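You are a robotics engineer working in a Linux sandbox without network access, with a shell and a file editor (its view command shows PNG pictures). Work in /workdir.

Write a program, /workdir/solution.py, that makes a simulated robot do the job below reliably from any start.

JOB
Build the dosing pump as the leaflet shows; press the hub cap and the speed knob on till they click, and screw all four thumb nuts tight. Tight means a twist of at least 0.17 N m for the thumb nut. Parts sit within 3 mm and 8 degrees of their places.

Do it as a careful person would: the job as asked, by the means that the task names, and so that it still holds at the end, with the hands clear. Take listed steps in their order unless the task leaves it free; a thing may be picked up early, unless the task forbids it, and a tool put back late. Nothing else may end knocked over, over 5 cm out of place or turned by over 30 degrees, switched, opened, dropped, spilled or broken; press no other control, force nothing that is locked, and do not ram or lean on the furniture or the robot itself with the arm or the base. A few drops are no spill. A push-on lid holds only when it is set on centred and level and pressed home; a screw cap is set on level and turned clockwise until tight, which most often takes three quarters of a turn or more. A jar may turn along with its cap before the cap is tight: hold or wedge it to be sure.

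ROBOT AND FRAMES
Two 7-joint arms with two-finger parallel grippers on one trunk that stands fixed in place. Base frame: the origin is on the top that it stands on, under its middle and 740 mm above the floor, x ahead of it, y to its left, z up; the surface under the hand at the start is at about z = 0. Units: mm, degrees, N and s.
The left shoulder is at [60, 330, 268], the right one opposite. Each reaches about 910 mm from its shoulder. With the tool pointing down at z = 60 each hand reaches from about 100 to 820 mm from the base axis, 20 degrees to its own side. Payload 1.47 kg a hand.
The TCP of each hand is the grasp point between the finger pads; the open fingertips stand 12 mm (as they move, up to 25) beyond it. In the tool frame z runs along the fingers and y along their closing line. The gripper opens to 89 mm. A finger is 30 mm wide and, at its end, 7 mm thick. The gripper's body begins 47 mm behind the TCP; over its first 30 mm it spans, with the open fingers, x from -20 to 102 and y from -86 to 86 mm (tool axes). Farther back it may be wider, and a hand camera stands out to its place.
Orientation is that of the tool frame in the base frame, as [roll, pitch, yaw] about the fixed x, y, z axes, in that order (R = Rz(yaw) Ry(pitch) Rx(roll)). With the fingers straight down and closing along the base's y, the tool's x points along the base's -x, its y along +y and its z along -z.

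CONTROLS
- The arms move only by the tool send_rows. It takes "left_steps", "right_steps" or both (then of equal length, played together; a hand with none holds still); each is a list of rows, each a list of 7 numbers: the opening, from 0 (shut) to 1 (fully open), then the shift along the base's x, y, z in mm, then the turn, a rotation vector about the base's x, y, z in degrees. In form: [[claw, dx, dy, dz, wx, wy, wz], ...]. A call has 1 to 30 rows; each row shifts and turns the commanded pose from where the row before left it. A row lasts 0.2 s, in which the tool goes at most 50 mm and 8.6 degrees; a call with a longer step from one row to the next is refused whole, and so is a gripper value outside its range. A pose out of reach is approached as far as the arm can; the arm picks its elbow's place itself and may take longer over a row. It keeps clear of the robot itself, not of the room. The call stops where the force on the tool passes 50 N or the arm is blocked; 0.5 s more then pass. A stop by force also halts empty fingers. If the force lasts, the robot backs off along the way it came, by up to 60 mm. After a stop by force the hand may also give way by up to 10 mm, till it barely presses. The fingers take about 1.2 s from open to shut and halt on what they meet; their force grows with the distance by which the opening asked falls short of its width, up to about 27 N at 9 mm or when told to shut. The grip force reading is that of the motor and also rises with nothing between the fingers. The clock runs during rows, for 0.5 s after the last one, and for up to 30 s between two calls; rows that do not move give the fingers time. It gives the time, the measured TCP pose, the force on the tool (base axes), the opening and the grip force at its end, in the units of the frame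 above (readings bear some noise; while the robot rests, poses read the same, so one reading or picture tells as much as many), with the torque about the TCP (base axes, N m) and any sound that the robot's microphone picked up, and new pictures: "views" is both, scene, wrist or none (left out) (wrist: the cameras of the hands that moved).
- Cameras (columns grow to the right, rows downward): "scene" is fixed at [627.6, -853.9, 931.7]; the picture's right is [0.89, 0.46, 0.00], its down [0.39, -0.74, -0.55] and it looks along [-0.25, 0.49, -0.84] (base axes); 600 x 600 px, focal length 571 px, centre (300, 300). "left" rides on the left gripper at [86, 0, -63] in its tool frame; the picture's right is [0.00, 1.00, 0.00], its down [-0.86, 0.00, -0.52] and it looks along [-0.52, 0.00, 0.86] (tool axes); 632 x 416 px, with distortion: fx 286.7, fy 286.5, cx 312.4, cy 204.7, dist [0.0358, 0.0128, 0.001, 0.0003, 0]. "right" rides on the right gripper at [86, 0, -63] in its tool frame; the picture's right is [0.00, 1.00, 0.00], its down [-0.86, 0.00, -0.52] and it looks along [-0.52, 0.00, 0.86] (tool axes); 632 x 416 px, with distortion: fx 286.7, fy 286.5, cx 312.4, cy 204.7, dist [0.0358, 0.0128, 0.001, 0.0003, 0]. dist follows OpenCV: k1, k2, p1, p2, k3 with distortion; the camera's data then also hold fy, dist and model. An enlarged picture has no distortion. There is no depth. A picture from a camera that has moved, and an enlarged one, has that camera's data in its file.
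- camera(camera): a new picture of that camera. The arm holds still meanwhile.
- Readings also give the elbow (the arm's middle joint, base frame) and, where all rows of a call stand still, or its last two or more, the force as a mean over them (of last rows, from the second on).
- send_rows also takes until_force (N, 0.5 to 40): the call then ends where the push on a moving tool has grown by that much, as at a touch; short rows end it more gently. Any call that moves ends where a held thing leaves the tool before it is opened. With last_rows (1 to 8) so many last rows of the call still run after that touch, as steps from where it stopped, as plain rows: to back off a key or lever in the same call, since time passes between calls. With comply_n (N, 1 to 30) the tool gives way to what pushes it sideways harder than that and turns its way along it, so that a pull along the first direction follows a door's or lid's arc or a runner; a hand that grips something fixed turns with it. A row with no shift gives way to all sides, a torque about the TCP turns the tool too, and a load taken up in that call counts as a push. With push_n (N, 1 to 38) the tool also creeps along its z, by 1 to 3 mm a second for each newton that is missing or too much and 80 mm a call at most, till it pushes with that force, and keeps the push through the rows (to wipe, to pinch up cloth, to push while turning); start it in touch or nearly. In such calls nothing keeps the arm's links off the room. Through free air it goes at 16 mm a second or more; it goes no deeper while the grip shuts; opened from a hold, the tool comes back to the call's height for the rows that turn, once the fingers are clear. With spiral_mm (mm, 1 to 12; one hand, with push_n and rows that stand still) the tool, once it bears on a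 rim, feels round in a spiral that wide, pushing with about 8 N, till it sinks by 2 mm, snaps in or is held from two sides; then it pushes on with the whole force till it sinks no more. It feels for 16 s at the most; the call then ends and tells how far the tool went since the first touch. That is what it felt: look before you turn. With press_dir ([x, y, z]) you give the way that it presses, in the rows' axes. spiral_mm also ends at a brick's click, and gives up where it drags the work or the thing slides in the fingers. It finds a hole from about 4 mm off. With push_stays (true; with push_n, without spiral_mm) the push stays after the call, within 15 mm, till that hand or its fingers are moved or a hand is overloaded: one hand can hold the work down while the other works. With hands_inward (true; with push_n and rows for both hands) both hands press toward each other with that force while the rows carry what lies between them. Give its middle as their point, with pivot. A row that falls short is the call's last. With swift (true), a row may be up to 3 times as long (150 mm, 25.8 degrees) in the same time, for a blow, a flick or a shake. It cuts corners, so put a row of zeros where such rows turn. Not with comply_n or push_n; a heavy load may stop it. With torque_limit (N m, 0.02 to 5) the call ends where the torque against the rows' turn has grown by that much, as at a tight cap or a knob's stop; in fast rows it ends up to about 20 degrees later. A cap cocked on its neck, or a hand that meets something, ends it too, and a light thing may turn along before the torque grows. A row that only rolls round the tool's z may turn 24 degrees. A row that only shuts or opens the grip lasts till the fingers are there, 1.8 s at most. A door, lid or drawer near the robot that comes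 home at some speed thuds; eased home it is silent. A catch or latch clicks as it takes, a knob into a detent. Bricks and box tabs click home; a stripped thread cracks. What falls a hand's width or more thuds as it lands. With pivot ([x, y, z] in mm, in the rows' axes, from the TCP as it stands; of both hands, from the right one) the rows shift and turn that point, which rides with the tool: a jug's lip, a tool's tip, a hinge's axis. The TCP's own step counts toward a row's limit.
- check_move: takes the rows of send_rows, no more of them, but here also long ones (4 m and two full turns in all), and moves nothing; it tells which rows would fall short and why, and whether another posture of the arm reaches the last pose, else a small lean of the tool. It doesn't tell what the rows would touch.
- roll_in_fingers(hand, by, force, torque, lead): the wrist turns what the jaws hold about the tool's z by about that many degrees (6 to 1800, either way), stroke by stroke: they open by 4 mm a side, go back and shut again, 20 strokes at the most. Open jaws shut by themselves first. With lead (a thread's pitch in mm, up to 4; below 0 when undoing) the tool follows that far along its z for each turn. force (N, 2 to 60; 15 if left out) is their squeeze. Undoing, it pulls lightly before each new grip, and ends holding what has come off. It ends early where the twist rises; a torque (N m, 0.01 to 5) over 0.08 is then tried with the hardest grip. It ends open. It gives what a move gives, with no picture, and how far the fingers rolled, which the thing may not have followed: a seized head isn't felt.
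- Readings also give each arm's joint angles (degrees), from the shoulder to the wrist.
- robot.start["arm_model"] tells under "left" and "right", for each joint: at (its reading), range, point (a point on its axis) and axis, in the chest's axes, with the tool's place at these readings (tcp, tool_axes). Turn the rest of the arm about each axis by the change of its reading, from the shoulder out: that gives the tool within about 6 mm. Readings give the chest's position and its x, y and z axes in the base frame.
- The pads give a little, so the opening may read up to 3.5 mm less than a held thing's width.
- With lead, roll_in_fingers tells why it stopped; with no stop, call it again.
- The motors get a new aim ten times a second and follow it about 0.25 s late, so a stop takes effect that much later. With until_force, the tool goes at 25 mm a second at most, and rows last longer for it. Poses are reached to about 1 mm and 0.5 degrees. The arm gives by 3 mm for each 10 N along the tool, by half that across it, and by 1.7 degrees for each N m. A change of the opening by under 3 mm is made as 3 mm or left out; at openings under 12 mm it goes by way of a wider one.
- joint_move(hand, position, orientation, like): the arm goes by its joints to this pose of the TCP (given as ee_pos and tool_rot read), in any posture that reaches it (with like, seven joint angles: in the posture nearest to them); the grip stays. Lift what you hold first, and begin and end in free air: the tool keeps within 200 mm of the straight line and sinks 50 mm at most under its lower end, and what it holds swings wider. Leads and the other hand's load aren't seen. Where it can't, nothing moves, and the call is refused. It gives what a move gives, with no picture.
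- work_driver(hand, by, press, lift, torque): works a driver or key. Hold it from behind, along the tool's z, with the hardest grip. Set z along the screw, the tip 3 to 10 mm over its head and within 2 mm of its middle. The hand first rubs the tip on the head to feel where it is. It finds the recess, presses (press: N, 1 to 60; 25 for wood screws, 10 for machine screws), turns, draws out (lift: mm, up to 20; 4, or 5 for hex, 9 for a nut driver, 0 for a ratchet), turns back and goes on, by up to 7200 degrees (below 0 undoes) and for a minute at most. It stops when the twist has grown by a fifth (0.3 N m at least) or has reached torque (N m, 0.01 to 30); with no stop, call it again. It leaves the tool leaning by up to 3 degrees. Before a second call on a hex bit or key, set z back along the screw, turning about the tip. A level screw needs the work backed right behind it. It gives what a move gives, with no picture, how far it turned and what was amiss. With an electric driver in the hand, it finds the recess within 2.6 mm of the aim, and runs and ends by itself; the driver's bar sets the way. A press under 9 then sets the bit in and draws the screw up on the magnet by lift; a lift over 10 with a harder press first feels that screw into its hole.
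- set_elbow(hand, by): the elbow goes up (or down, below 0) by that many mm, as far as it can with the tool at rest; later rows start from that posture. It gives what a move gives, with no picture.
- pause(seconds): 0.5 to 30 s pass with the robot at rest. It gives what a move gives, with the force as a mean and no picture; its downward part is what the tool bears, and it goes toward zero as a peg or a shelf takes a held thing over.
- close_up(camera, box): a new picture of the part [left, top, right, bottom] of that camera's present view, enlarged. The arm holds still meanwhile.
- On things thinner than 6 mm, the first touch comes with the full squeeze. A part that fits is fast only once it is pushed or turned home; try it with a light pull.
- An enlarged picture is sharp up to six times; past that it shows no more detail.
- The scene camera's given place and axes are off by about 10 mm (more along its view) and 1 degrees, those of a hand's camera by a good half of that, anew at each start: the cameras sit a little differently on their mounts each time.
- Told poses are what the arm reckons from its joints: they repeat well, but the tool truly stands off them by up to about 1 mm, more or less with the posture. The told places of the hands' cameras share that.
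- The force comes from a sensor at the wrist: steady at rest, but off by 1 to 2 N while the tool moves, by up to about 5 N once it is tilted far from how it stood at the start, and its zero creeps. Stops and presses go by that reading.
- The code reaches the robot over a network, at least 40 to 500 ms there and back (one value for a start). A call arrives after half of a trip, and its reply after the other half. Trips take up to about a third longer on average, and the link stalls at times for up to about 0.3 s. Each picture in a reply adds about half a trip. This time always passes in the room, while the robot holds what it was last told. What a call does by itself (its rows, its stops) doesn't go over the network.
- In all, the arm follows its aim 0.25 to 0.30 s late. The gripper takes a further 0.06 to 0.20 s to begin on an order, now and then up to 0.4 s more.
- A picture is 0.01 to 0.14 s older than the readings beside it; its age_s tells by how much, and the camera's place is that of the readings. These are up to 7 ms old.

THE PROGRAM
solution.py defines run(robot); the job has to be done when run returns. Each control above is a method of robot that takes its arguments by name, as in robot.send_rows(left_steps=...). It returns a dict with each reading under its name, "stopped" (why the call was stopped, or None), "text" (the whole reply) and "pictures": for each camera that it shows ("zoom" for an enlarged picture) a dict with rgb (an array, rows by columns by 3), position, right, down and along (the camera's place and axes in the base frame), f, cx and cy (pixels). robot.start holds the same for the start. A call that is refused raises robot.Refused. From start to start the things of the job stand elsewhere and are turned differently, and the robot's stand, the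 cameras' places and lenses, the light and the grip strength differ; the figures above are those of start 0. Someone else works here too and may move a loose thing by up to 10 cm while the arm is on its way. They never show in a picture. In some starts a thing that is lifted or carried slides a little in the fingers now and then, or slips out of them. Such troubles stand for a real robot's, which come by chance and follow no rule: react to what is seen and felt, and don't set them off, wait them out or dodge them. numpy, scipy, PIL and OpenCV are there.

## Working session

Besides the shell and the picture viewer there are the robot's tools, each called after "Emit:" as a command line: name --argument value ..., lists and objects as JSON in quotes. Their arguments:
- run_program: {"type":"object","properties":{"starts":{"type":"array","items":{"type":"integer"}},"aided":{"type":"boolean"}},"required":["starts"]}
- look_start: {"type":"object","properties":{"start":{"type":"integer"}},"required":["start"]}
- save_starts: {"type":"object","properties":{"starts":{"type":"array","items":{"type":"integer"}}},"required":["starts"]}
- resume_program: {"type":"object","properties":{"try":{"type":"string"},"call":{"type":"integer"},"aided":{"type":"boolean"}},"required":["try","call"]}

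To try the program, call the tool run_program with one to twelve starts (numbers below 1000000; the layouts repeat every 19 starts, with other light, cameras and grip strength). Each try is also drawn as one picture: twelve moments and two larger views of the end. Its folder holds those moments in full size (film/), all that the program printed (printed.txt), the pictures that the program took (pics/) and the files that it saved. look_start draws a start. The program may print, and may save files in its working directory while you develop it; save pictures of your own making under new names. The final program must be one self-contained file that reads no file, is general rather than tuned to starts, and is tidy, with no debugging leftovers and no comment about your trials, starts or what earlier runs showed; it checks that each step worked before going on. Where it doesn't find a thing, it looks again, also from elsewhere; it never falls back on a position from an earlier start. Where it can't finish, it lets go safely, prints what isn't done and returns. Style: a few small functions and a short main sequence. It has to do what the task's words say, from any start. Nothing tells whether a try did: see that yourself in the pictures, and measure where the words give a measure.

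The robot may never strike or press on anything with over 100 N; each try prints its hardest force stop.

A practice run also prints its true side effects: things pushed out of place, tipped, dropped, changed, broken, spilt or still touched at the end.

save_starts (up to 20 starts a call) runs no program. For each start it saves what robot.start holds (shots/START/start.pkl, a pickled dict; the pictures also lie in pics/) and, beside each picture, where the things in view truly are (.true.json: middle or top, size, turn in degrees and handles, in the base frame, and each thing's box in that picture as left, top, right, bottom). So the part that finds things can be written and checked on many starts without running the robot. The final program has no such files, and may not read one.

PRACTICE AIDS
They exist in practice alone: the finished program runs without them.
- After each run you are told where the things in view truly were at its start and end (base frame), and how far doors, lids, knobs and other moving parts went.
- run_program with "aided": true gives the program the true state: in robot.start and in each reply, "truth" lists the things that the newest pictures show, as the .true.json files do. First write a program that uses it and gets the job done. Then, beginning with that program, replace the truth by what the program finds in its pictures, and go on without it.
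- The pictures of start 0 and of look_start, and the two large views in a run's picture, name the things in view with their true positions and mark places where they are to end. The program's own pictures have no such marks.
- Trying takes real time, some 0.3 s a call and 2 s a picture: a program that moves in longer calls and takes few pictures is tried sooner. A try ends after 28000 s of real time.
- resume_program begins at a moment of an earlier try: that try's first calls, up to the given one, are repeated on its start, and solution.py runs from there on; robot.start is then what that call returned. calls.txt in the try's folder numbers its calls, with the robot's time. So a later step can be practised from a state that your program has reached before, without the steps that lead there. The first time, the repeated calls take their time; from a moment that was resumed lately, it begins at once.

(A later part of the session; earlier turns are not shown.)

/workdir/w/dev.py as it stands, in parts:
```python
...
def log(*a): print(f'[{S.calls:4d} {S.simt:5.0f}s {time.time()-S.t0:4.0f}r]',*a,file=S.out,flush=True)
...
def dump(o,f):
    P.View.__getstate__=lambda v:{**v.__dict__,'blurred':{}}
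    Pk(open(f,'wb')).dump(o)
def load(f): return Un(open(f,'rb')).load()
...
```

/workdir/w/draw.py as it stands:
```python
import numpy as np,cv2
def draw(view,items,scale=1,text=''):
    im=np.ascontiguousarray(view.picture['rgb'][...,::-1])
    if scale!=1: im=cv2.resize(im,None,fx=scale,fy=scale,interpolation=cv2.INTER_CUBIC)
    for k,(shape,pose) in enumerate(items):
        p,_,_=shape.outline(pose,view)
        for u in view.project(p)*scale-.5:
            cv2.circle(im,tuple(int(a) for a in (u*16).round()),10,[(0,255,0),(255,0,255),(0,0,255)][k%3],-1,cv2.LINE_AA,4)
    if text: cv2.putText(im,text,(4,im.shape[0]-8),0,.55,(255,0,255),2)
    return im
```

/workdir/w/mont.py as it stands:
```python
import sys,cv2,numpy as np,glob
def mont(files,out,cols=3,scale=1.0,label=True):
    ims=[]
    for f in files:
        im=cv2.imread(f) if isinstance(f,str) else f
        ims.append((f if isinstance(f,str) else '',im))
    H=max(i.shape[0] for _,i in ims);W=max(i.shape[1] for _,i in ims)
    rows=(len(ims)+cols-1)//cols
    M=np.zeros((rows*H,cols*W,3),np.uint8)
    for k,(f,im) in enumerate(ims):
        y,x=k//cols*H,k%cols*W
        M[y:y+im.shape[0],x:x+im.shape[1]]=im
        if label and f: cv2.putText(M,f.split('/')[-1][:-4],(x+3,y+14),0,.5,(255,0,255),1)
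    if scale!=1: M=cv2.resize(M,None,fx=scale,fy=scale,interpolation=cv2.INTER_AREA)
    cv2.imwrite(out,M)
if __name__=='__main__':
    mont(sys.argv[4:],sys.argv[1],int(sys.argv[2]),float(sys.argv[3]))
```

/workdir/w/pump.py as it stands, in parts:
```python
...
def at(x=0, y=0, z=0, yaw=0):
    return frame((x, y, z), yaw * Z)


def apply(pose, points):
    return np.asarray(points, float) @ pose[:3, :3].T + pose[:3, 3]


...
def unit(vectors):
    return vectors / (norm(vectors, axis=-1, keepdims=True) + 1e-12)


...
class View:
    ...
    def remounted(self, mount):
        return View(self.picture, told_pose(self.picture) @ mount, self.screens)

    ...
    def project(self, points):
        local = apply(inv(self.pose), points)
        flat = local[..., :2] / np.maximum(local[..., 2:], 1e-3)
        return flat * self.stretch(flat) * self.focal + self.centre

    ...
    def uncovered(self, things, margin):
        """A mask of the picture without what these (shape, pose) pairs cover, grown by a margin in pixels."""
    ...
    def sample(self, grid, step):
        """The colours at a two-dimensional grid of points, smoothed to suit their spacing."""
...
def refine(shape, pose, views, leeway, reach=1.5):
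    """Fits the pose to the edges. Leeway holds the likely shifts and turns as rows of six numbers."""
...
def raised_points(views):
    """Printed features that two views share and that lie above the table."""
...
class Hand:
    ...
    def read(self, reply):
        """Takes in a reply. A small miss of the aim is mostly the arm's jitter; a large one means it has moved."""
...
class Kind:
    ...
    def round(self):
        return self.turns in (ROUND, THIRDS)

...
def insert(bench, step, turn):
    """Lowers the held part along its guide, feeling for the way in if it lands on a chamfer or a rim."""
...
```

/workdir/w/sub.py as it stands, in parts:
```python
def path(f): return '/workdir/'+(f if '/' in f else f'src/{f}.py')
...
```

View /workdir/w/m1.png

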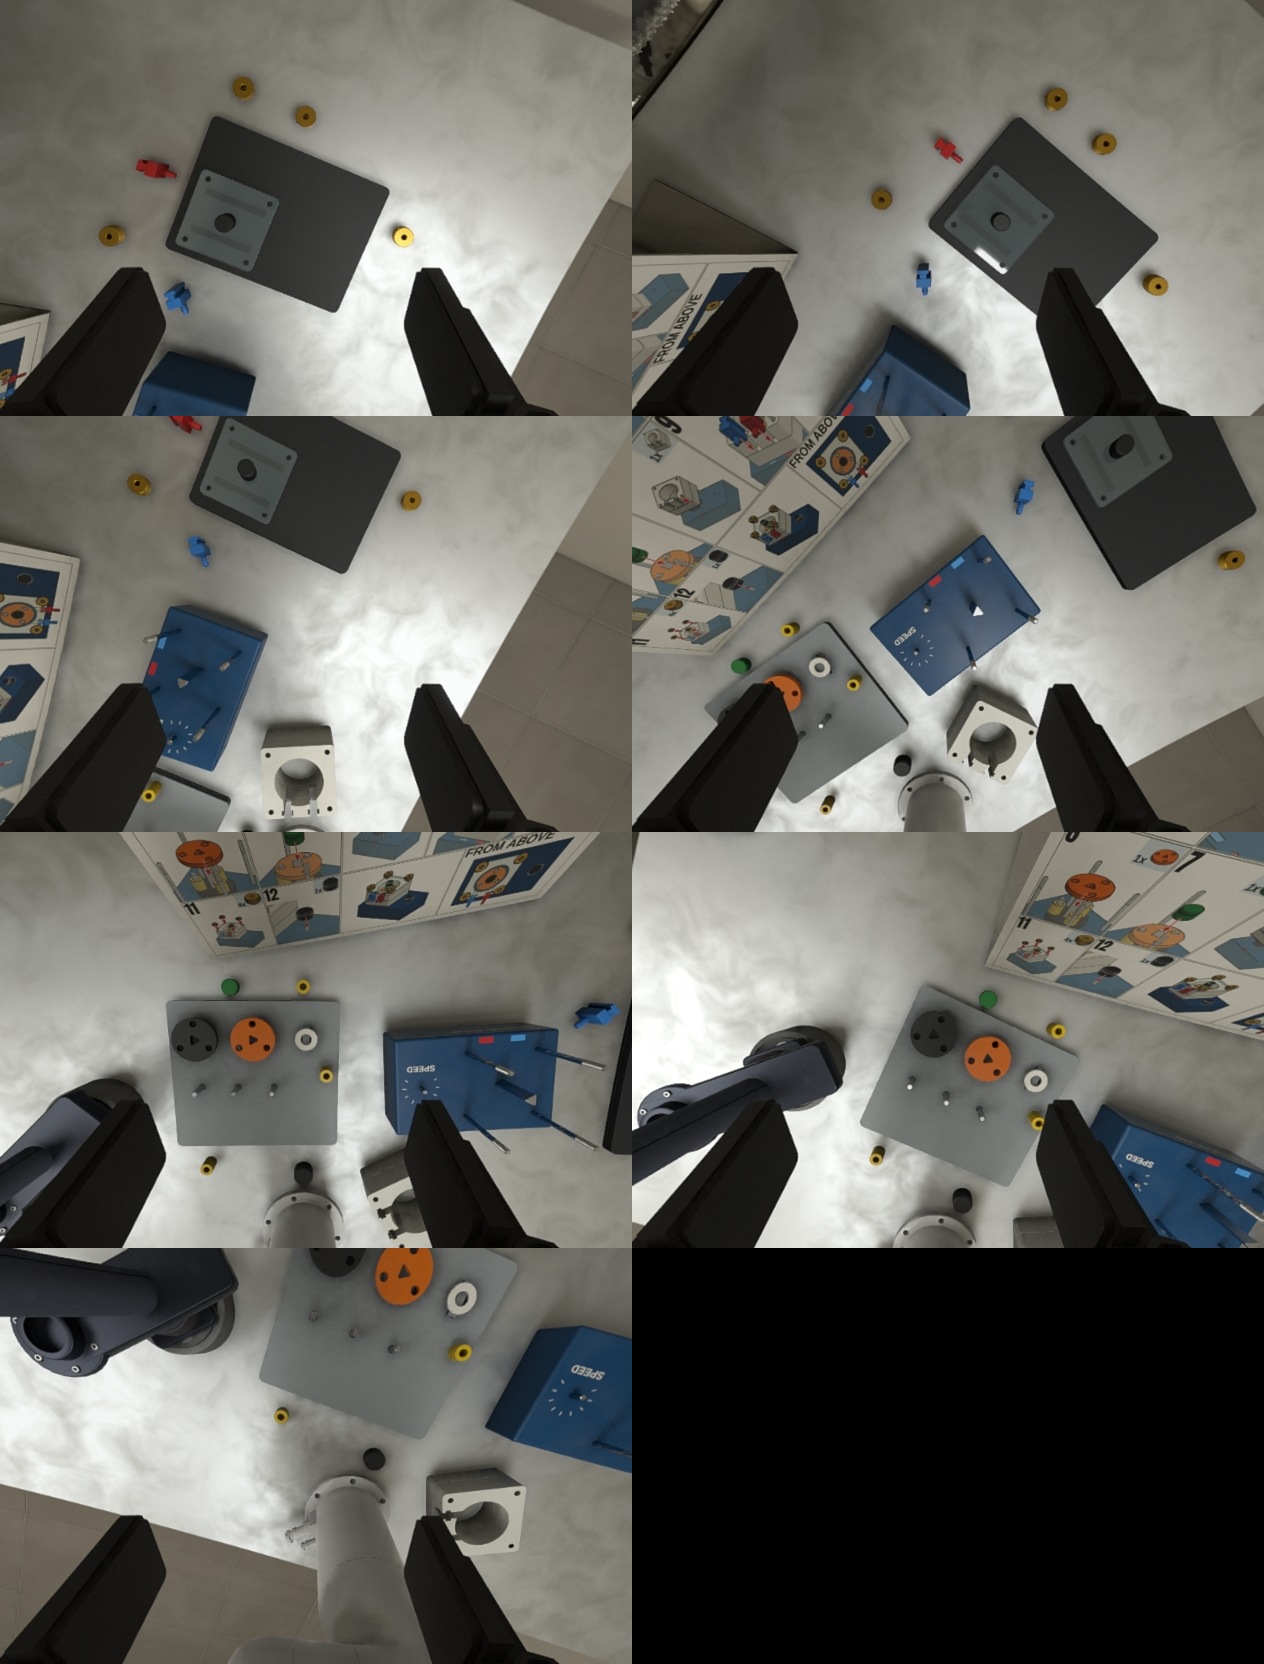

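```bash
cd /workdir && python3 - <<'E'
import sys; sys.path.insert(0,'/workdir/w')
from dev import *
import glob,re
L=pickle.load(open('w/layouts.pkl','rb')); print(type(L), L[7] if isinstance(L,(list,dict)) else '')
for f in sorted(glob.glob('runs/*/log.txt')):
    t=open(f).read()
    m=re.findall(r'\[ *(\d+).*leaflet (\(.*\))',t); c=re.findall(r'calibrated (.*)',t)
    if m: print(f[5:-8],int(f.split('start')[1].split('/')[0])%19,m,c[:1])
E
```

```text
<class 'dict'> [{'name': 'pump motor', 'centre': [387.0, -298.0, 69.0], 'size': [190.0, 125.0, 138.0], 'yaw': 139.0, 'tilt': 0, 'foot_top_z': [0.0, 138.0]}, {'name': 'thrust washer', 'centre': [276.0, -120.0, 22.0], 'size': [30.0, 30.0, 4.0], 'yaw': -45.0, 'tilt': 0, 'foot_top_z': [20.0, 24.0]}, {'name': 'drive disc', 'centre': [173.0, -18.0, 25.0], 'size': [58.0, 58.0, 9.0], 'yaw': -45.0, 'tilt': 0, 'foot_top_z': [20.0, 29.0]}, {'name': 'roller pin', 'centre': [124.0, -67.0, 22.0], 'size': [8.0, 8.0, 36.0], 'yaw': -45.0, 'tilt': 0, 'foot_top_z': [4.0, 40.0]}, {'name': 'roller', 'centre': [261.0, -173.0, 22.0], 'size': [18.0, 17.0, 20.0], 'yaw': 92.0, 'tilt': 0, 'foot_top_z': [12.0, 32.0]}, {'name': 'roller pin', 'centre': [159.0, -102.0, 22.0], 'size': [8.0, 8.0, 36.0], 'yaw': -45.0, 'tilt': 0, 'foot_top_z': [4.0, 40.0]}, {'name': 'roller', 'centre': [39.0, -155.0, 10.0], 'size': [18.0, 17.0, 20.0], 'yaw': 134.0, 'tilt': 0, 'foot_top_z': [0.0, 20.0]}, {'name': 'roller pin', 'centre': [194.0, -138.0, 22.0], 'size': [8.0, 8.0, 36.0], 'yaw': -45.0, 'tilt': 0, 'foot_top_z': [4.0, 40.0]}, {'name': 'roller', 'centre': [322.0, -69.0, 10.0], 'size': [18.0, 17.0, 20.0], 'yaw': 2.0, 'tilt': 0, 'foot_top_z': [0.0, 20.0]}, {'name': 'keeper disc', 'centre': [226.0, -71.0, 24.0], 'size': [58.0, 58.0, 7.0], 'yaw': -45.0, 'tilt': 0,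 'foot_top_z': [20.0, 27.0]}, {'name': 'track housing', 'centre': [219.0, -385.0, 28.0], 'size': [100.0, 100.0, 56.0], 'yaw': -107.0, 'tilt': 0, 'foot_top_z': [0.0, 56.0]}, {'name': 'inlet fitting', 'centre': [558.0, -361.0, 15.0], 'size': [18.0, 39.0, 29.0], 'yaw': -92.0, 'tilt': 0, 'foot_top_z': [0.0, 29.0]}, {'name': 'outlet fitting', 'centre': [720.0, -407.0, 15.0], 'size': [18.0, 39.0, 29.0], 'yaw': -42.0, 'tilt': 0, 'foot_top_z': [0.0, 29.0]}, {'name': 'pump cover', 'centre': [631.0, -461.0, 30.0], 'size': [100.0, 100.0, 20.0], 'yaw': -44.0, 'tilt': 0, 'foot_top_z': [20.0, 40.0]}, {'name': 'speed knob', 'centre': [127.0, -264.0, 9.0], 'size': [28.0, 28.0, 18.0], 'yaw': 162.0, 'tilt': 0, 'foot_top_z': [0.0, 18.0]}, {'name': 'thumb nut', 'centre': [668.0, -317.0, 8.0], 'size': [25.0, 25.0, 16.0], 'yaw': 116.0, 'tilt': 0, 'foot_top_z': [0.0, 16.0]}, {'name': 'hub cap', 'centre': [252.0, -1.0, 7.0], 'size': [22.0, 22.0, 13.0], 'yaw': 144.0, 'tilt': 0, 'foot_top_z': [0.0, 13.0]}]
011_start0 0 [('41', '(453.4,-63.6,0.0 y-41.0 l0.0)')] ['[3.07 1.2  7.69] [ 0.42 -0.53 -0.13] motor (291.5,-306.2,0.2 y-58.4 l0.0) centre [ 307.24 -331.75   69.24]']
011_start11 11 [('41', '(501.2,-159.2,0.0 y-29.0 l0.0)')] ['[ 1.4   0.18 -5.29] [ 0.22  0.17 -0.03] motor (312.3,-283.1,0.1 y-44.8 l0.0) centre [ 333.62 -304.19   69.13]']
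011_start12 12 [('41', '(452.5,-88.3,-0.0 y-53.3 l0.0)')] ['[ 2.94 -1.73 -1.42] [-0.14 -0.1   0.15] motor (298.2,-383.0,0.4 y128.6 l0.0) centre [ 279.52 -359.56   69.38]']
011_start18 18 [('41', '(487.6,-155.2,0.0 y-51.1 l0.0)')] ['[-3.07 -0.48 -6.02] [ 0.33 -0.42 -0.44] motor (307.7,-296.5,-0.1 y14.4 l0.0) centre [ 336.8  -289.     68.91]']
023_start20 1 [('23', '(461.9,-126.0,0.0 y-47.8 l0.0)')] ['[-3.78 -0.8  11.01] [ 0.35 -0.27  0.24] motor (327.0,-342.6,-0.4 y80.3 l0.0) centre [ 332.03 -312.99   68.65]']
023_start29 10 [('23', '(437.9,-98.8,0.0 y-45.3 l0.0)')] ['[3.32 2.11 7.2 ] [-0.04  0.28  0.  ] motor (311.6,-282.5,0.0 y-44.9 l0.0) centre [ 332.81 -303.66   69.05]']
023_start30 11 [('23', '(503.2,-162.4,0.0 y-29.6 l0.0)')] ['[-0.4  -0.51 -4.82] [-0.31 -0.22 -0.52] motor (310.6,-283.7,0.6 y-44.9 l0.0) centre [ 331.85 -304.87   69.56]']
023_start31 12 [('23', '(461.4,-89.9,0.0 y-53.1 l0.0)')] ['[ 3.42  6.74 -7.34] [ 0.48  0.06 -0.88] motor (298.6,-382.9,0.3 y128.8 l0.0) centre [ 279.78 -359.54   69.32]']
025_start39 1 [('24', '(469.3,-109.1,0.0 y-45.9 l0.0)')] ['[ 5.23 -1.1  -1.7 ] [ 0.08  0.2  -0.27] motor (327.2,-342.3,0.2 y80.5 l0.0) centre [ 332.14 -312.73   69.23]']
025_start43 5 [('25', '(558.1,-131.8,0.0 y-44.7 l0.0)')] ['[-2.22 -2.17  8.2 ] [-0.27 -0.22 -0.47] motor (484.3,-235.6,-0.5 y-57.3 l0.0) centre [ 500.54 -260.87   68.47]']
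025_start47 9 [('26', '(559.8,-175.0,0.0 y-49.8 l0.0)')] ['[ 5.44  2.31 -8.61] [-0.11 -0.07  0.09] motor (245.1,-414.7,0.5 y23.1 l0.0) centre [ 272.74 -402.9    69.49]']
025_start48 10 [('27', '(444.9,-103.6,0.0 y-45.4 l0.0)')] ['[-3.96  3.41  2.48] [-0.14  0.38 -0.24] motor (311.4,-282.1,-0.4 y-44.8 l0.0) centre [ 332.64 -303.28   68.59]']
025_start49 11 [('25', '(491.6,-169.9,0.0 y-29.5 l0.0)')] ['[ 1.73 -5.72 -1.05] [ 0.56  0.12 -0.2 ] motor (311.1,-282.7,0.7 y-45.1 l0.0) centre [ 332.31 -303.9    69.7 ]']
025_start53 15 [('25', '(486.3,-116.7,0.0 y-39.8 l0.0)')] ['[-1.56 -1.65 -3.02] [ 0.3  -0.2   0.03] motor (343.7,-256.6,1.0 y-70.4 l0.0) centre [ 353.81 -284.84   70.  ]']
025_start54 16 [('24', '(515.1,-143.0,0.0 y-34.0 l0.0)'), ('133', '(512.3,-142.0,0.0 y-32.7 l0.0)')] ['[-2.77  2.08 -6.04] [ 0.01  0.01 -0.37] motor (288.9,-381.0,1.9 y47.4 l0.0) centre [ 309.19 -358.89   70.89]']
025_start56 18 [('24', '(486.1,-127.8,0.0 y-49.9 l0.0)')] ['[4.93 5.01 4.79] [-0.33  0.03  0.26] motor (307.9,-296.5,0.0 y15.0 l0.0) centre [ 336.87 -288.73   69.03]']
028_start58 1 [('25', '(483.9,-97.3,-0.0 y-45.9 l0.0)')] ['[ 1.59  9.43 -0.27] [-0.37  0.25  0.33] motor (328.3,-343.4,-0.5 y80.7 l0.0) centre [ 333.13 -313.78   68.46]']
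028_start62 5 [('24', '(563.0,-131.9,0.0 y-45.2 l0.0)')] ['[ 1.23  0.56 -6.03] [-0.42 -0.79  0.68] motor (484.5,-235.5,0.5 y-57.4 l0.0) centre [ 500.69 -260.79   69.47]']
028_start67 10 [('25', '(438.1,-104.7,0.0 y-44.8 l0.0)')] ['[0.38 2.51 6.03] [-0.15  0.24  0.1 ] motor (310.7,-282.8,0.2 y-44.6 l0.0) centre [ 332.03 -303.85   69.16]']
028_start75 18 [('24', '(491.2,-149.0,0.0 y-50.8 l0.0)')] ['[-0.07  2.8  -5.92] [-0.06 -0.44  0.26] motor (307.9,-296.4,0.6 y14.8 l0.0) centre [ 336.93 -288.7    69.62]']
031_start77 1 [('24', '(468.4,-110.0,0.0 y-46.5 l0.0)')] ['[-0.57  0.5  -3.5 ] [0.02 0.73 0.19] motor (327.5,-342.6,0.4 y80.6 l0.0) centre [ 332.4  -313.01   69.43]']
031_start81 5 [('26', '(546.2,-126.6,0.0 y-43.9 l0.0)')] ['[-0.09 -2.93 12.57] [-0.69 -0.57  1.05] motor (484.8,-235.4,0.5 y-57.8 l0.0) centre [ 500.79 -260.78   69.47]']
031_start86 10 [('24', '(442.5,-107.7,0.0 y-45.6 l0.0)')] ['[-0.14  1.71  7.87] [-0.59 -0.14 -0.68] motor (311.5,-283.4,0.4 y-44.9 l0.0) centre [ 332.73 -304.54   69.42]']
031_start94 18 [('24', '(487.2,-152.8,-0.0 y-50.4 l0.0)')] ['[-3.45 -1.21 -6.89] [-0.23 -0.27  0.62] motor (308.1,-296.3,0.3 y14.9 l0.0) centre [ 337.06 -288.63   69.25]']
032_start101 6 [('25', '(522.3,-192.6,-0.0 y-50.1 l0.0)')] ['[-5.58  5.21 11.95] [ 0.3   0.55 -0.01] motor (311.4,-282.4,0.4 y-44.8 l0.0) centre [ 332.65 -303.59   69.4 ]']
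032_start102 7 [('25', '(298.3,-240.1,0.0 y-60.7 l0.0)'), ('70', '(435.6,-81.5,0.0 y-33.5 l0.0)')] []
032_start103 8 [('24', '(484.0,-155.1,0.0 y-45.2 l0.0)')] ['[ 4.03  0.8  -0.97] [-0.74 -0.42 -0.26] motor (329.4,-433.1,0.5 y-138.4 l0.0) centre [ 306.97 -453.04   69.49]']
032_start104 9 [('26', '(554.0,-181.2,0.0 y-50.4 l0.0)')] ['[-1.53 -0.43  9.16] [ 0.41  0.2  -0.63] motor (245.8,-415.1,0.2 y23.4 l0.0) centre [ 273.35 -403.15   69.15]']
032_start105 10 [('25', '(435.7,-112.4,0.0 y-45.5 l0.0)')] ['[-1.92  0.43  1.17] [ 0.15 -0.15 -0.36] motor (311.4,-283.4,0.3 y-45.0 l0.0) centre [ 332.65 -304.58   69.27]']
032_start106 11 [('24', '(516.0,-146.3,-0.0 y-28.5 l0.0)'), ('65', '(502.3,-152.7,0.0 y-29.6 l0.0)')] ['[  2.54  -2.09 -19.29] [-0.72  0.53 -0.36] motor (311.5,-283.1,0.3 y-44.9 l0.0) centre [ 332.78 -304.27   69.32]']
032_start107 12 [('24', '(459.3,-87.4,0.0 y-52.6 l0.0)')] ['[ 3.83  2.12 -2.3 ] [-0.27 -0.16  0.05] motor (298.8,-383.2,0.4 y128.4 l0.0) centre [ 280.12 -359.65   69.43]']
032_start110 15 [('26', '(472.4,-110.6,0.0 y-38.1 l0.0)')] ['[ 2.01 -8.44 -6.89] [ 0.07 -0.14  0.26] motor (344.2,-256.6,0.1 y-70.6 l0.0) centre [ 354.16 -284.88   69.13]']
032_start95 0 [('25', '(460.3,-57.3,0.0 y-41.3 l0.0)')] ['[ 0.73  1.32 -5.32] [-0.27  0.14  0.33] motor (292.0,-305.6,0.7 y-59.0 l0.0) centre [ 307.44 -331.34   69.68]']
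032_start97 2 [('25', '(443.6,-132.4,-0.0 y-48.9 l0.0)')] ['[-4.41 -0.75  5.07] [ 0.23 -0.02  0.05] motor (301.1,-375.5,0.4 y-133.7 l0.0) centre [ 280.43 -397.2    69.36]']
032_start98 3 [('24', '(498.3,-69.1,0.0 y-46.9 l0.0)')] ['[-4.31  4.15 -7.12] [ 0.16 -0.78 -0.03] motor (352.8,-293.8,0.3 y-123.0 l0.0) centre [ 336.46 -318.92   69.27]']
032_start99 4 [('27', '(492.6,-111.7,-0.0 y-53.1 l0.0)')] ['[-0.09  0.09  0.77] [-0.46 -0.01 -0.1 ] motor (236.4,-356.7,-0.4 y34.8 l0.0) centre [ 261.03 -339.6    68.65]']
```

```bash
cd /workdir && cat > w/ov.py <<'E'
import sys; sys.path.insert(0,'/workdir/w')
from dev import *
import glob,re
from pump import *
LAY=pickle.load(open('/workdir/w/layouts.pkl','rb'))
def sets():
    out=[]
    for f in sorted(glob.glob('/workdir/runs/0[2-9]*/log.txt')):
        t=open(f).read(); s=int(f.split('start')[1].split('/')[0])
        fs=sorted(glob.glob(f[:-7]+'view*.pkl'))
        for k,c in enumerate(re.findall(r'\[ *(\d+).*leaflet \(',t)):
            g=[x for x in fs if int(x[-8:-4])<=int(c)][-7:]
            if len(g)==7: out.append((f'{f.split("/")[-2]}/{k}',s%19,g))
    return out
def views(g): return [load(x)[0].remounted(np.eye(4)) for x in g]
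def true(l,name):
    t=next(t for t in LAY[l] if t['name']==name); return at(*t['centre'][:2],t['foot_top_z'][0],t['yaw'])
E
python3 - <<'E'
import sys; sys.path.insert(0,'/workdir/w')
from ov import *
for n,l,g in sets():
    if '102' in n or '106' in n:
        V=views(g); p=raised_points(V); print(n,len(p))
        print(p.round().astype(int).tolist())
E
```

```text
032_start102/0 141
[[-134, 34, 93], [-105, 15, 50], [23, -270, 15], [30, -143, 31], [11, 49, 42], [40, -104, 25], [69, -262, 24], [50, -20, 86], [61, -12, 102], [71, -270, 23], [87, -265, 15], [117, -250, 21], [139, -222, 37], [149, -32, 230], [136, 3, 221], [167, -380, 51], [169, -8, 49], [177, -170, 115], [187, -126, 42], [199, -339, 56], [197, -320, 58], [195, -241, 23], [195, -57, 33], [198, -45, 31], [226, -377, 18], [224, -234, 135], [214, -196, 142], [223, -79, 25], [211, -54, 67], [249, -117, 27], [234, -86, 27], [253, -351, 80], [252, -115, 24], [268, -109, 28], [276, -288, 29], [293, -208, 128], [305, 110, 64], [328, -357, 223], [316, -104, 188], [312, 9, 92], [323, 16, 33], [314, 25, 247], [348, -225, 61], [362, -349, 67], [357, -239, 58], [352, -20, 43], [364, -17, 156], [353, 16, 177], [372, -355, 57], [379, -196, 35], [389, -45, 26], [381, 11, 143], [394, -375, 49], [400, -253, 61], [410, -254, 217], [391, -226, 31], [408, -74, 115], [400, -58, 67], [407, -39, 27], [407, 20, 107], [416, -397, 39], [429, -312, 263], [422, -254, 60], [425, -235, 194], [421, -78, 136], [429, -68, 30], [417, -1, 142], [436, -353, 132], [445, -343, 132], [446, -273, 61], [445, -246, 200], [437, -227, 215], [447, -99, 42], [436, -75, 29], [449, -56, 189], [434, -34, 68], [434, -14, 80], [444, 1, 106], [453, -338, 128], [460, -323, 175], [452, -305, 258], [450, -278, 59], [458, -270, 65], [461, -116, 229], [456, -109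, 46], [462, -67, 63], [453, -43, 76], [470, -23, 36], [467, 19, 39], [456, 91, 35], [470, -422, 210], [476, -313, 126], [483, -299, 136], [477, -288, 221], [485, -115, 48], [472, -108, 37], [477, -81, 46], [494, -506, 16], [509, -464, 195], [492, -364, 22], [499, -122, 24], [522, -648, 20], [527, -564, 72], [528, -131, 46], [531, -642, 20], [548, -318, 223], [548, -157, 31], [534, -143, 49], [530, -111, 29], [542, -79, 96], [561, -440, 98], [553, -111, 52], [564, -110, 36], [588, -470, 21], [578, -457, 28], [582, -448, 27], [570, -93, 60], [602, -472, 145], [607, -413, 142], [603, -389, 22], [617, -500, 27], [629, -459, 41], [623, -423, 254], [622, -376, 19], [625, -175, 40], [638, -513, 24], [639, -505, 26], [634, -440, 49], [631, -431, 121], [639, -391, 29], [639, -384, 30], [639, -367, 18], [669, -493, 196], [665, -314, 56], [677, -504, 159], [676, -304, 23], [690, -465, 27], [704, -447, 26], [710, -589, 26], [723, -386, 19], [780, -530, 20]]
032_start102/1 155
[[-60, -15, 56], [-68, -24, 109], [-34, -35, 33], [5, -304, 16], [1, -47, 21], [13, -30, 96], [35, -94, 24], [33, -35, 44], [63, -277, 16], [67, -53, 75], [73, -271, 21], [79, -268, 19], [73, -46, 26], [110, -301, 17], [90, -274, 22], [113, -314, 18], [142, 21, 27], [162, -60, 166], [165, -36, 56], [185, -127, 47], [184, -51, 81], [195, -320, 60], [203, -76, 22], [197, -56, 33], [215, -76, 33], [223, -79, 172], [221, -56, 45], [211, -62, 107], [248, -420, 57], [249, -401, 29], [231, -373, 33], [240, -183, 128], [240, -162, 35], [243, -54, 41], [249, -46, 42], [231, 34, 24], [261, -356, 95], [259, -273, 26], [255, -265, 28], [254, -262, 221], [251, -163, 37], [263, -134, 25], [268, -120, 50], [263, -72, 176], [273, -145, 199], [276, 49, 40], [296, -392, 104], [307, -229, 53], [291, -205, 117], [305, -186, 163],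 [297, -102, 30], [301, 8, 129], [327, -241, 54], [328, -14, 91], [336, -195, 68], [340, -106, 20], [346, -79, 20], [346, 9, 42], [364, -251, 75], [351, -234, 60], [358, -195, 56], [355, -21, 38], [361, -19, 161], [352, 14, 178], [381, -371, 111], [384, -204, 96], [384, -55, 94], [391, -223, 56], [400, -198, 250], [410, -70, 51], [406, -31, 169], [392, -25, 46], [414, -361, 249], [417, -102, 244], [418, -79, 18], [421, -44, 190], [412, -3, 150], [449, -844, 26], [438, -93, 68], [447, -80, 245], [446, -58, 192], [431, -47, 163], [442, -1, 107], [463, -105, 45], [465, -68, 58], [461, -37, 96], [485, -364, 24], [474, -119, 61], [475, -84, 47], [508, -601, 16], [501, -562, 18], [493, -528, 30], [509, -24, 65], [524, -605, 21], [510, -458, 204], [523, -133, 49], [520, -116, 47], [524, -109, 63], [531, -638, 17], [543, -605, 20], [533, -580, 39], [534, -443, 214], [543, -172, 42], [542, -158, 68], [548, -133, 59], [535, -115, 53], [560, -639, 18], [562, -616, 40], [566, -453, 33], [566, -440, 99], [561, -428, 19], [555, -413, 180], [551, -347, 35], [569, -139, 50], [557, -130, 48], [581, -431, 52], [573, -416, 19], [581, -181, 24], [593, -481, 69], [602, -470, 144], [601, -439, 218], [596, -429, 178], [591, -397, 17], [597, -183, 17], [605, -168, 63], [593, -118, 106], [610, -492, 39], [617, -500, 102], [611, -418, 174], [629, -390, 21], [626, -384, 112], [613, -186, 22], [628, -138, 76], [637, -601, 25], [635, -512, 27], [632, -510, 30], [649, -465, 197], [634, -447, 21], [631, -390, 32], [644, -363, 20], [656, -522, 153], [664, -500, 71], [657, -435, 129], [668, -416, 39], [670, -491, 75], [681, -498, 145], [677, -442, 104], [684, -406, 25], [675, -304, 21], [709, -592, 21], [694, -461, 22], [700, -447, 29], [717, -585, 19], [719, -397, 58], [777, -529, 18]]
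032_start106/0 134
[[-85, -32, 129], [-56, 28, 100], [61, -20, 71], [84, -530, 26], [135, -307, 87], [130, -3, 201], [167, -266, 140], [161, -53, 88], [191, -329, 16], [205, -22, 120], [216, -59, 17], [248, -301, 114], [248, -269, 169], [260, -297, 38], [259, -276, 41], [268, -125, 62], [259, -26, 31], [289, -196, 74], [295, -221, 150], [366, -354, 41], [361, -349, 41], [360, -70, 35], [363, -36, 36], [369, -36, 147], [352, -23, 152], [361, -8, 89], [359, -4, 102], [371, -359, 41], [371, -349, 31], [375, -38, 43], [377, -16, 93], [378, 7, 163], [393, -349, 30], [393, -230, 239], [410, -102, 114], [395, -70, 82], [410, -50, 58], [405, -64, 143], [402, -44, 55], [403, -16, 117], [429, -538, 27], [414, -290, 41], [429, -247, 180], [426, -54, 64], [416, -55, 112], [423, -34, 105], [417, -20, 54], [412, 0, 151], [441, -540, 47], [449, -412, 31], [433, -349, 153], [433, -325, 95], [443, -307, 17], [440, -123, 17], [442, -122, 249], [446, -94, 18], [448, -81, 38], [438, -60, 65], [436, -38, 64], [436, -26, 133], [430, -5, 97], [468, -425, 29], [468, -113, 30], [459, -92, 54], [481, -479, 132], [484, -421, 31], [489, -384, 48], [489, -368, 80], [474, -91, 51], [482, -89, 58], [470, -60, 81], [484, -54, 134], [500, -554, 96], [495, -546, 62], [498, -458, 30], [501, -447, 34], [508, -400, 175], [504, -385, 72], [496, -345, 38], [508, -326, 246], [496, -152, 191], [502, -127, 33], [521, -456, 33], [519, -457, 154], [510, -446, 36], [527, -427, 53], [515, -400, 129], [521, -171, 25], [529, -133, 34], [527, -116, 55], [513, -81, 112], [548, -432, 30], [545, -426, 81], [542, -413, 146], [531, -358, 36], [547, -144, 33], [533, -119, 58], [541, -122, 135], [559, -452, 188], [561, -450, 75], [552, -445, 195], [558, -417, 30], [563, -388, 39], [551, -190, 26], [570, -129, 70], [574, -450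, 149], [586, -448, 117], [582, -426, 145], [571, -386, 39], [572, -126, 80], [606, -474, 121], [608, -457, 31], [597, -386, 108], [609, -187, 20], [600, -137, 62], [625, -458, 168], [613, -410, 76], [618, -231, 25], [619, -224, 43], [628, -193, 30], [612, -177, 39], [648, -542, 15], [636, -510, 211], [646, -474, 34], [645, -206, 17], [632, -176, 57], [664, -491, 18], [659, -509, 216], [651, -198, 40], [673, -545, 154], [683, -251, 73], [686, -214, 37], [677, -194, 79], [708, -225, 73]]
032_start106/1 150
[[-173, 27, 16], [-52, -25, 37], [-10, -290, 23], [1, 55, 32], [44, -31, 41], [36, -3, 25], [67, -50, 74], [68, -41, 137], [61, -22, 68], [83, -43, 152], [118, -51, 24], [123, -50, 175], [113, 6, 175], [134, 6, 179], [161, -55, 107], [160, -3, 15], [184, -289, 29], [208, -39, 76], [222, -291, 31], [226, -283, 28], [219, -54, 22], [214, -37, 75], [260, -315, 26], [261, -306, 41], [252, -266, 226], [270, -214, 183], [261, -198, 116], [251, -177, 58], [271, -219, 179], [282, -108, 58], [307, -278, 91], [304, -70, 40], [311, -306, 180], [345, -52, 17], [365, -411, 107], [370, -361, 77], [352, -46, 21], [361, -9, 92], [359, -5, 104], [380, -446, 87], [378, -371, 97], [380, -371, 114], [375, -91, 58], [389, -75, 197], [385, -63, 21], [386, -6, 121], [408, -326, 245], [401, -251, 187], [395, -74, 20], [409, -63, 31], [404, -64, 144], [400, -40, 172], [426, -319, 30], [421, -135, 23], [423, -97, 60], [418, -93, 216], [417, -87, 25], [425, -81, 218], [424, -65, 65], [420, -57, 107], [420, -31, 113], [428, -20, 126], [413, 1, 149], [436, -520, 35], [448, -413, 31], [431, -134, 68], [443, -95, 36], [433, -89, 31], [435, -80, 186], [437, -59, 85], [431, -62, 188], [467, -419, 35], [451, -264, 218], [457, -127, 81], [459, -102, 32], [469, -68, 95], [475, -503, 88], [478, -471, 140],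 [489, -425, 34], [475, -371, 46], [485, -354, 52], [490, -348, 33], [478, -145, 76], [473, -120, 76], [497, -546, 42], [490, -492, 106], [509, -455, 39], [498, -436, 36], [502, -163, 16], [510, -139, 35], [502, -125, 34], [503, -101, 73], [502, -105, 157], [529, -543, 19], [520, -456, 35], [514, -466, 129], [517, -432, 40], [518, -172, 114], [518, -135, 32], [514, -120, 52], [512, -102, 88], [538, -564, 31], [532, -534, 56], [544, -508, 180], [533, -436, 57], [534, -150, 38], [544, -139, 52], [532, -129, 57], [560, -552, 121], [552, -501, 191], [558, -392, 32], [562, -388, 40], [557, -267, 88], [565, -135, 73], [577, -577, 185], [583, -473, 80], [580, -465, 94], [588, -468, 122], [574, -447, 155], [607, -510, 18], [592, -493, 20], [610, -436, 30], [593, -388, 117], [603, -206, 63], [609, -180, 46], [607, -157, 83], [592, -117, 32], [612, -516, 51], [622, -439, 33], [622, -226, 42], [620, -200, 21], [624, -171, 66], [644, -449, 58], [642, -449, 101], [638, -255, 20], [641, -190, 54], [641, -181, 69], [641, -142, 64], [669, -548, 138], [659, -504, 225], [663, -483, 18], [665, -432, 52], [667, -215, 26], [657, -196, 68], [679, -535, 156], [675, -525, 20], [687, -529, 144], [677, -467, 106], [683, -442, 37], [689, -141, 38]]
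```

```bash
cd /workdir && cat > w/t_leaf.py <<'E'
import sys; sys.path.insert(0,'/workdir/w')
from ov import *
import os
TRUE={0:(457,-60,-41),1:(469,-110,-46.5),2:(444,-132,-49),3:(498,-69,-47),4:(493,-112,-53),5:(558,-131,-44.7),6:(522,-193,-50),7:(436,-81,-33.5),8:(484,-155,-45),9:(557,-178,-50),10:(440,-105,-45.3),11:(501,-159,-29.4),12:(458,-88,-53),15:(480,-113,-39),16:(514,-142,-33.5),18:(488,-150,-50.6)}
def feats(V):
    sift,F=cv2.SIFT_create(1200,contrastThreshold=.025),[]
    for view in V:
        grey=cv2.cvtColor(view.picture['rgb'],cv2.COLOR_RGB2GRAY)
        keys,looks=sift.detectAndCompute(grey,view.uncovered(view.screens,6))
        if keys: F.append((view.eye,view.rays([k.pt for k in keys]),unit(looks)))
    return F
if __name__=='__main__':
    D=[(n,l,feats(views(g))) for n,l,g in sets()]
    pickle.dump(D,open('/workdir/w/leaf_feats.pkl','wb')); print(len(D),[len(f[1]) for f in D[0][2]])
E
python3 w/t_leaf.py; cat > w/t_leaf2.py <<'E'
from t_leaf import *
D=pickle.load(open('/workdir/w/leaf_feats.pkl','rb'))
def pts(F,like,epi,glob_):
    P_=[]
    for (eye,rays,looks),(oe,orays,olooks) in itertools.combinations(F,2):
        b=oe-eye; raw=looks@olooks.T; ok=abs(unit(np.cross(rays,b))@orays.T)<epi
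        L=raw if glob_ else raw*ok
        pa=L.argmax(1); i=np.arange(len(rays)); n=np.cross(rays,orays[pa])
        d=(np.cross(b,orays[pa])*n).sum(1)/((n**2).sum(1)+1e-9)
        sure=(L.max(1)>like)&(L.argmax(0)[pa]==i)&(d>120)&ok[i,pa]
        P_+=[p for p in (eye+rays*d[:,None])[sure] if 15<p[2]<265]
    p=np.reshape(P_,(-1,3)); return p[np.unique((p/(20,20,200)).round(),axis=0,return_index=True)[1]]
def score(p,l,w):
    T=at(*TRUE[l][:2],0,TRUE[l][2]); good=bad=0
    for yaw in range(-90,1,2):
        a,b,u=apply(at(yaw=-yaw),p).T; f=b-u*np.tan(np.radians(30))
        W=np.exp(-.5*((f[:,None]-f)/w)**2)*(abs(a[:,None]-a)<212)
        s=W.sum(1); q=apply(inv(T),p); right=(abs(q[:,1]-q[:,2]*.577)<22)&(abs(q[:,0])<240)
        if abs(yaw-TRUE[l][2])<6: good=max(good,s[right].max(initial=0))
        bad=max(bad,s[~right].max(initial=0))
    return good,bad
if __name__=='__main__':
  for like,epi,g in ((.85,.015,0),(.85,.025,1),(.9,.025,0),(.8,.03,1),(.9,.03,1)):
    PP=[pts(F,like,epi,g) for n,l,F in D]
    for w in (4,7):
        r=np.array([score(p,l,w) for p,(n,l,F) in zip(PP,D)]); q=r[:,0]/r[:,1]
        print(like,epi,g,w,'n',np.median([len(p) for p in PP]),'good',np.percentile(r[:,0],[0,10,50]).round(),'ratio',np.sort(q)[:8].round(2),np.median(q).round(2),[D[i][0][4:] for i in np.argsort(q)[:3]],flush=True)
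E
cd w && python3 t_leaf2.py
```

```text
35 [230, 433, 484, 904, 619, 496, 250]
0.85 0.015 0 4 n 154.0 good [ 8. 17. 26.] ratio [0.97 1.16 1.36 1.49 1.66 1.69 1.71 1.73] 2.58 ['start102/0', 'start58/0', 'start102/1']
0.85 0.015 0 7 n 154.0 good [11. 21. 32.] ratio [1.01 1.15 1.19 1.46 1.52 1.56 1.61 1.64] 2.25 ['start102/0', 'start58/0', 'start102/1']
0.85 0.025 1 4 n 98.0 good [12. 15. 21.] ratio [1.17 1.44 1.53 1.57 1.74 1.81 2.   2.03] 2.42 ['start58/0', 'start20/0', 'start102/1']
0.85 0.025 1 7 n 98.0 good [15. 19. 26.] ratio [1.11 1.49 1.49 1.57 1.63 1.78 1.88 1.91] 2.35 ['start58/0', 'start20/0', 'start49/0']
0.9 0.025 0 4 n 123.0 good [ 9. 10. 15.] ratio [1.18 1.27 1.28 1.38 1.41 1.41 1.42 1.47] 1.75 ['start110/0', 'start62/0', 'start43/0']
0.9 0.025 0 7 n 123.0 good [11. 13. 20.] ratio [1.14 1.15 1.15 1.3  1.34 1.35 1.35 1.36] 1.71 ['start62/0', 'start110/0', 'start95/0']
0.8 0.03 1 4 n 122.0 good [12. 20. 26.] ratio [1.06 1.43 1.67 1.71 1.76 1.77 2.03 2.11] 2.5 ['start58/0', 'start49/0', 'start20/0']
0.8 0.03 1 7 n 122.0 good [16. 24. 31.] ratio [1.08 1.43 1.47 1.57 1.69 1.85 1.92 1.96] 2.24 ['start58/0', 'start49/0', 'start20/0']
0.9 0.03 1 4 n 76.0 good [ 7. 10. 13.] ratio [1.17 1.21 1.26 1.3  1.31 1.44 1.44 1.47] 1.84 ['start95/0', 'start39/0', 'start56/0']
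0.9 0.03 1 7 n 76.0 good [ 9. 12. 16.] ratio [1.17 1.23 1.25 1.28 1.32 1.35 1.36 1.42] 1.82 ['start95/0', 'start49/0', 'start56/0']
```

```bash
cd /workdir/w && cat > t_leaf3.py <<'E'
from t_leaf import *
from draw import draw
ims=[]
for n,l,g in sets():
    if n[4:] in ('start102/0','start58/0','start49/0','start101/0','start98/0','start47/0'):
        V=views(g); T=at(*TRUE[l][:2],0,TRUE[l][2]); T=refine(LEAFLET,T,V,[6,3,0,0,0,1],5).pose
        u,v=np.meshgrid(np.arange(-250,250),np.arange(330,-20,-1)); grid=apply(T,np.dstack([u,v*.5,v*.866]))
        tot=0;W=1e-9
        for w in V:
            free=cv2.remap(w.uncovered(w.screens,3),w.project(grid).astype(np.float32),None,cv2.INTER_NEAREST)
            wt=(free*np.maximum(unit(w.eye-grid)@(T[:3,:3]@[0,-.866,.5]),0)**16)[...,None]
            tot=tot+wt*w.sample(grid,1); W=W+wt
        ims.append((tot/W).astype(np.uint8)[...,::-1].copy())
import mont; mont.mont(ims,'m1.png',3)
mont.mont([f'/workdir/shots/{s}/pics/'+x for s in range(0,18,2) for x in os.listdir(f'/workdir/shots/{s}/pics') if x.endswith('scene.png')] if os.path.exists('/workdir/shots/0/pics') else [pickle.load(open(f'/workdir/shots/{s}/start.pkl','rb'))['pictures']['scene']['rgb'][...,::-1].copy() for s in range(0,18,2)],'m2.png',3,.7)
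E
python3 t_leaf3.py
```

```text
(no output)
```

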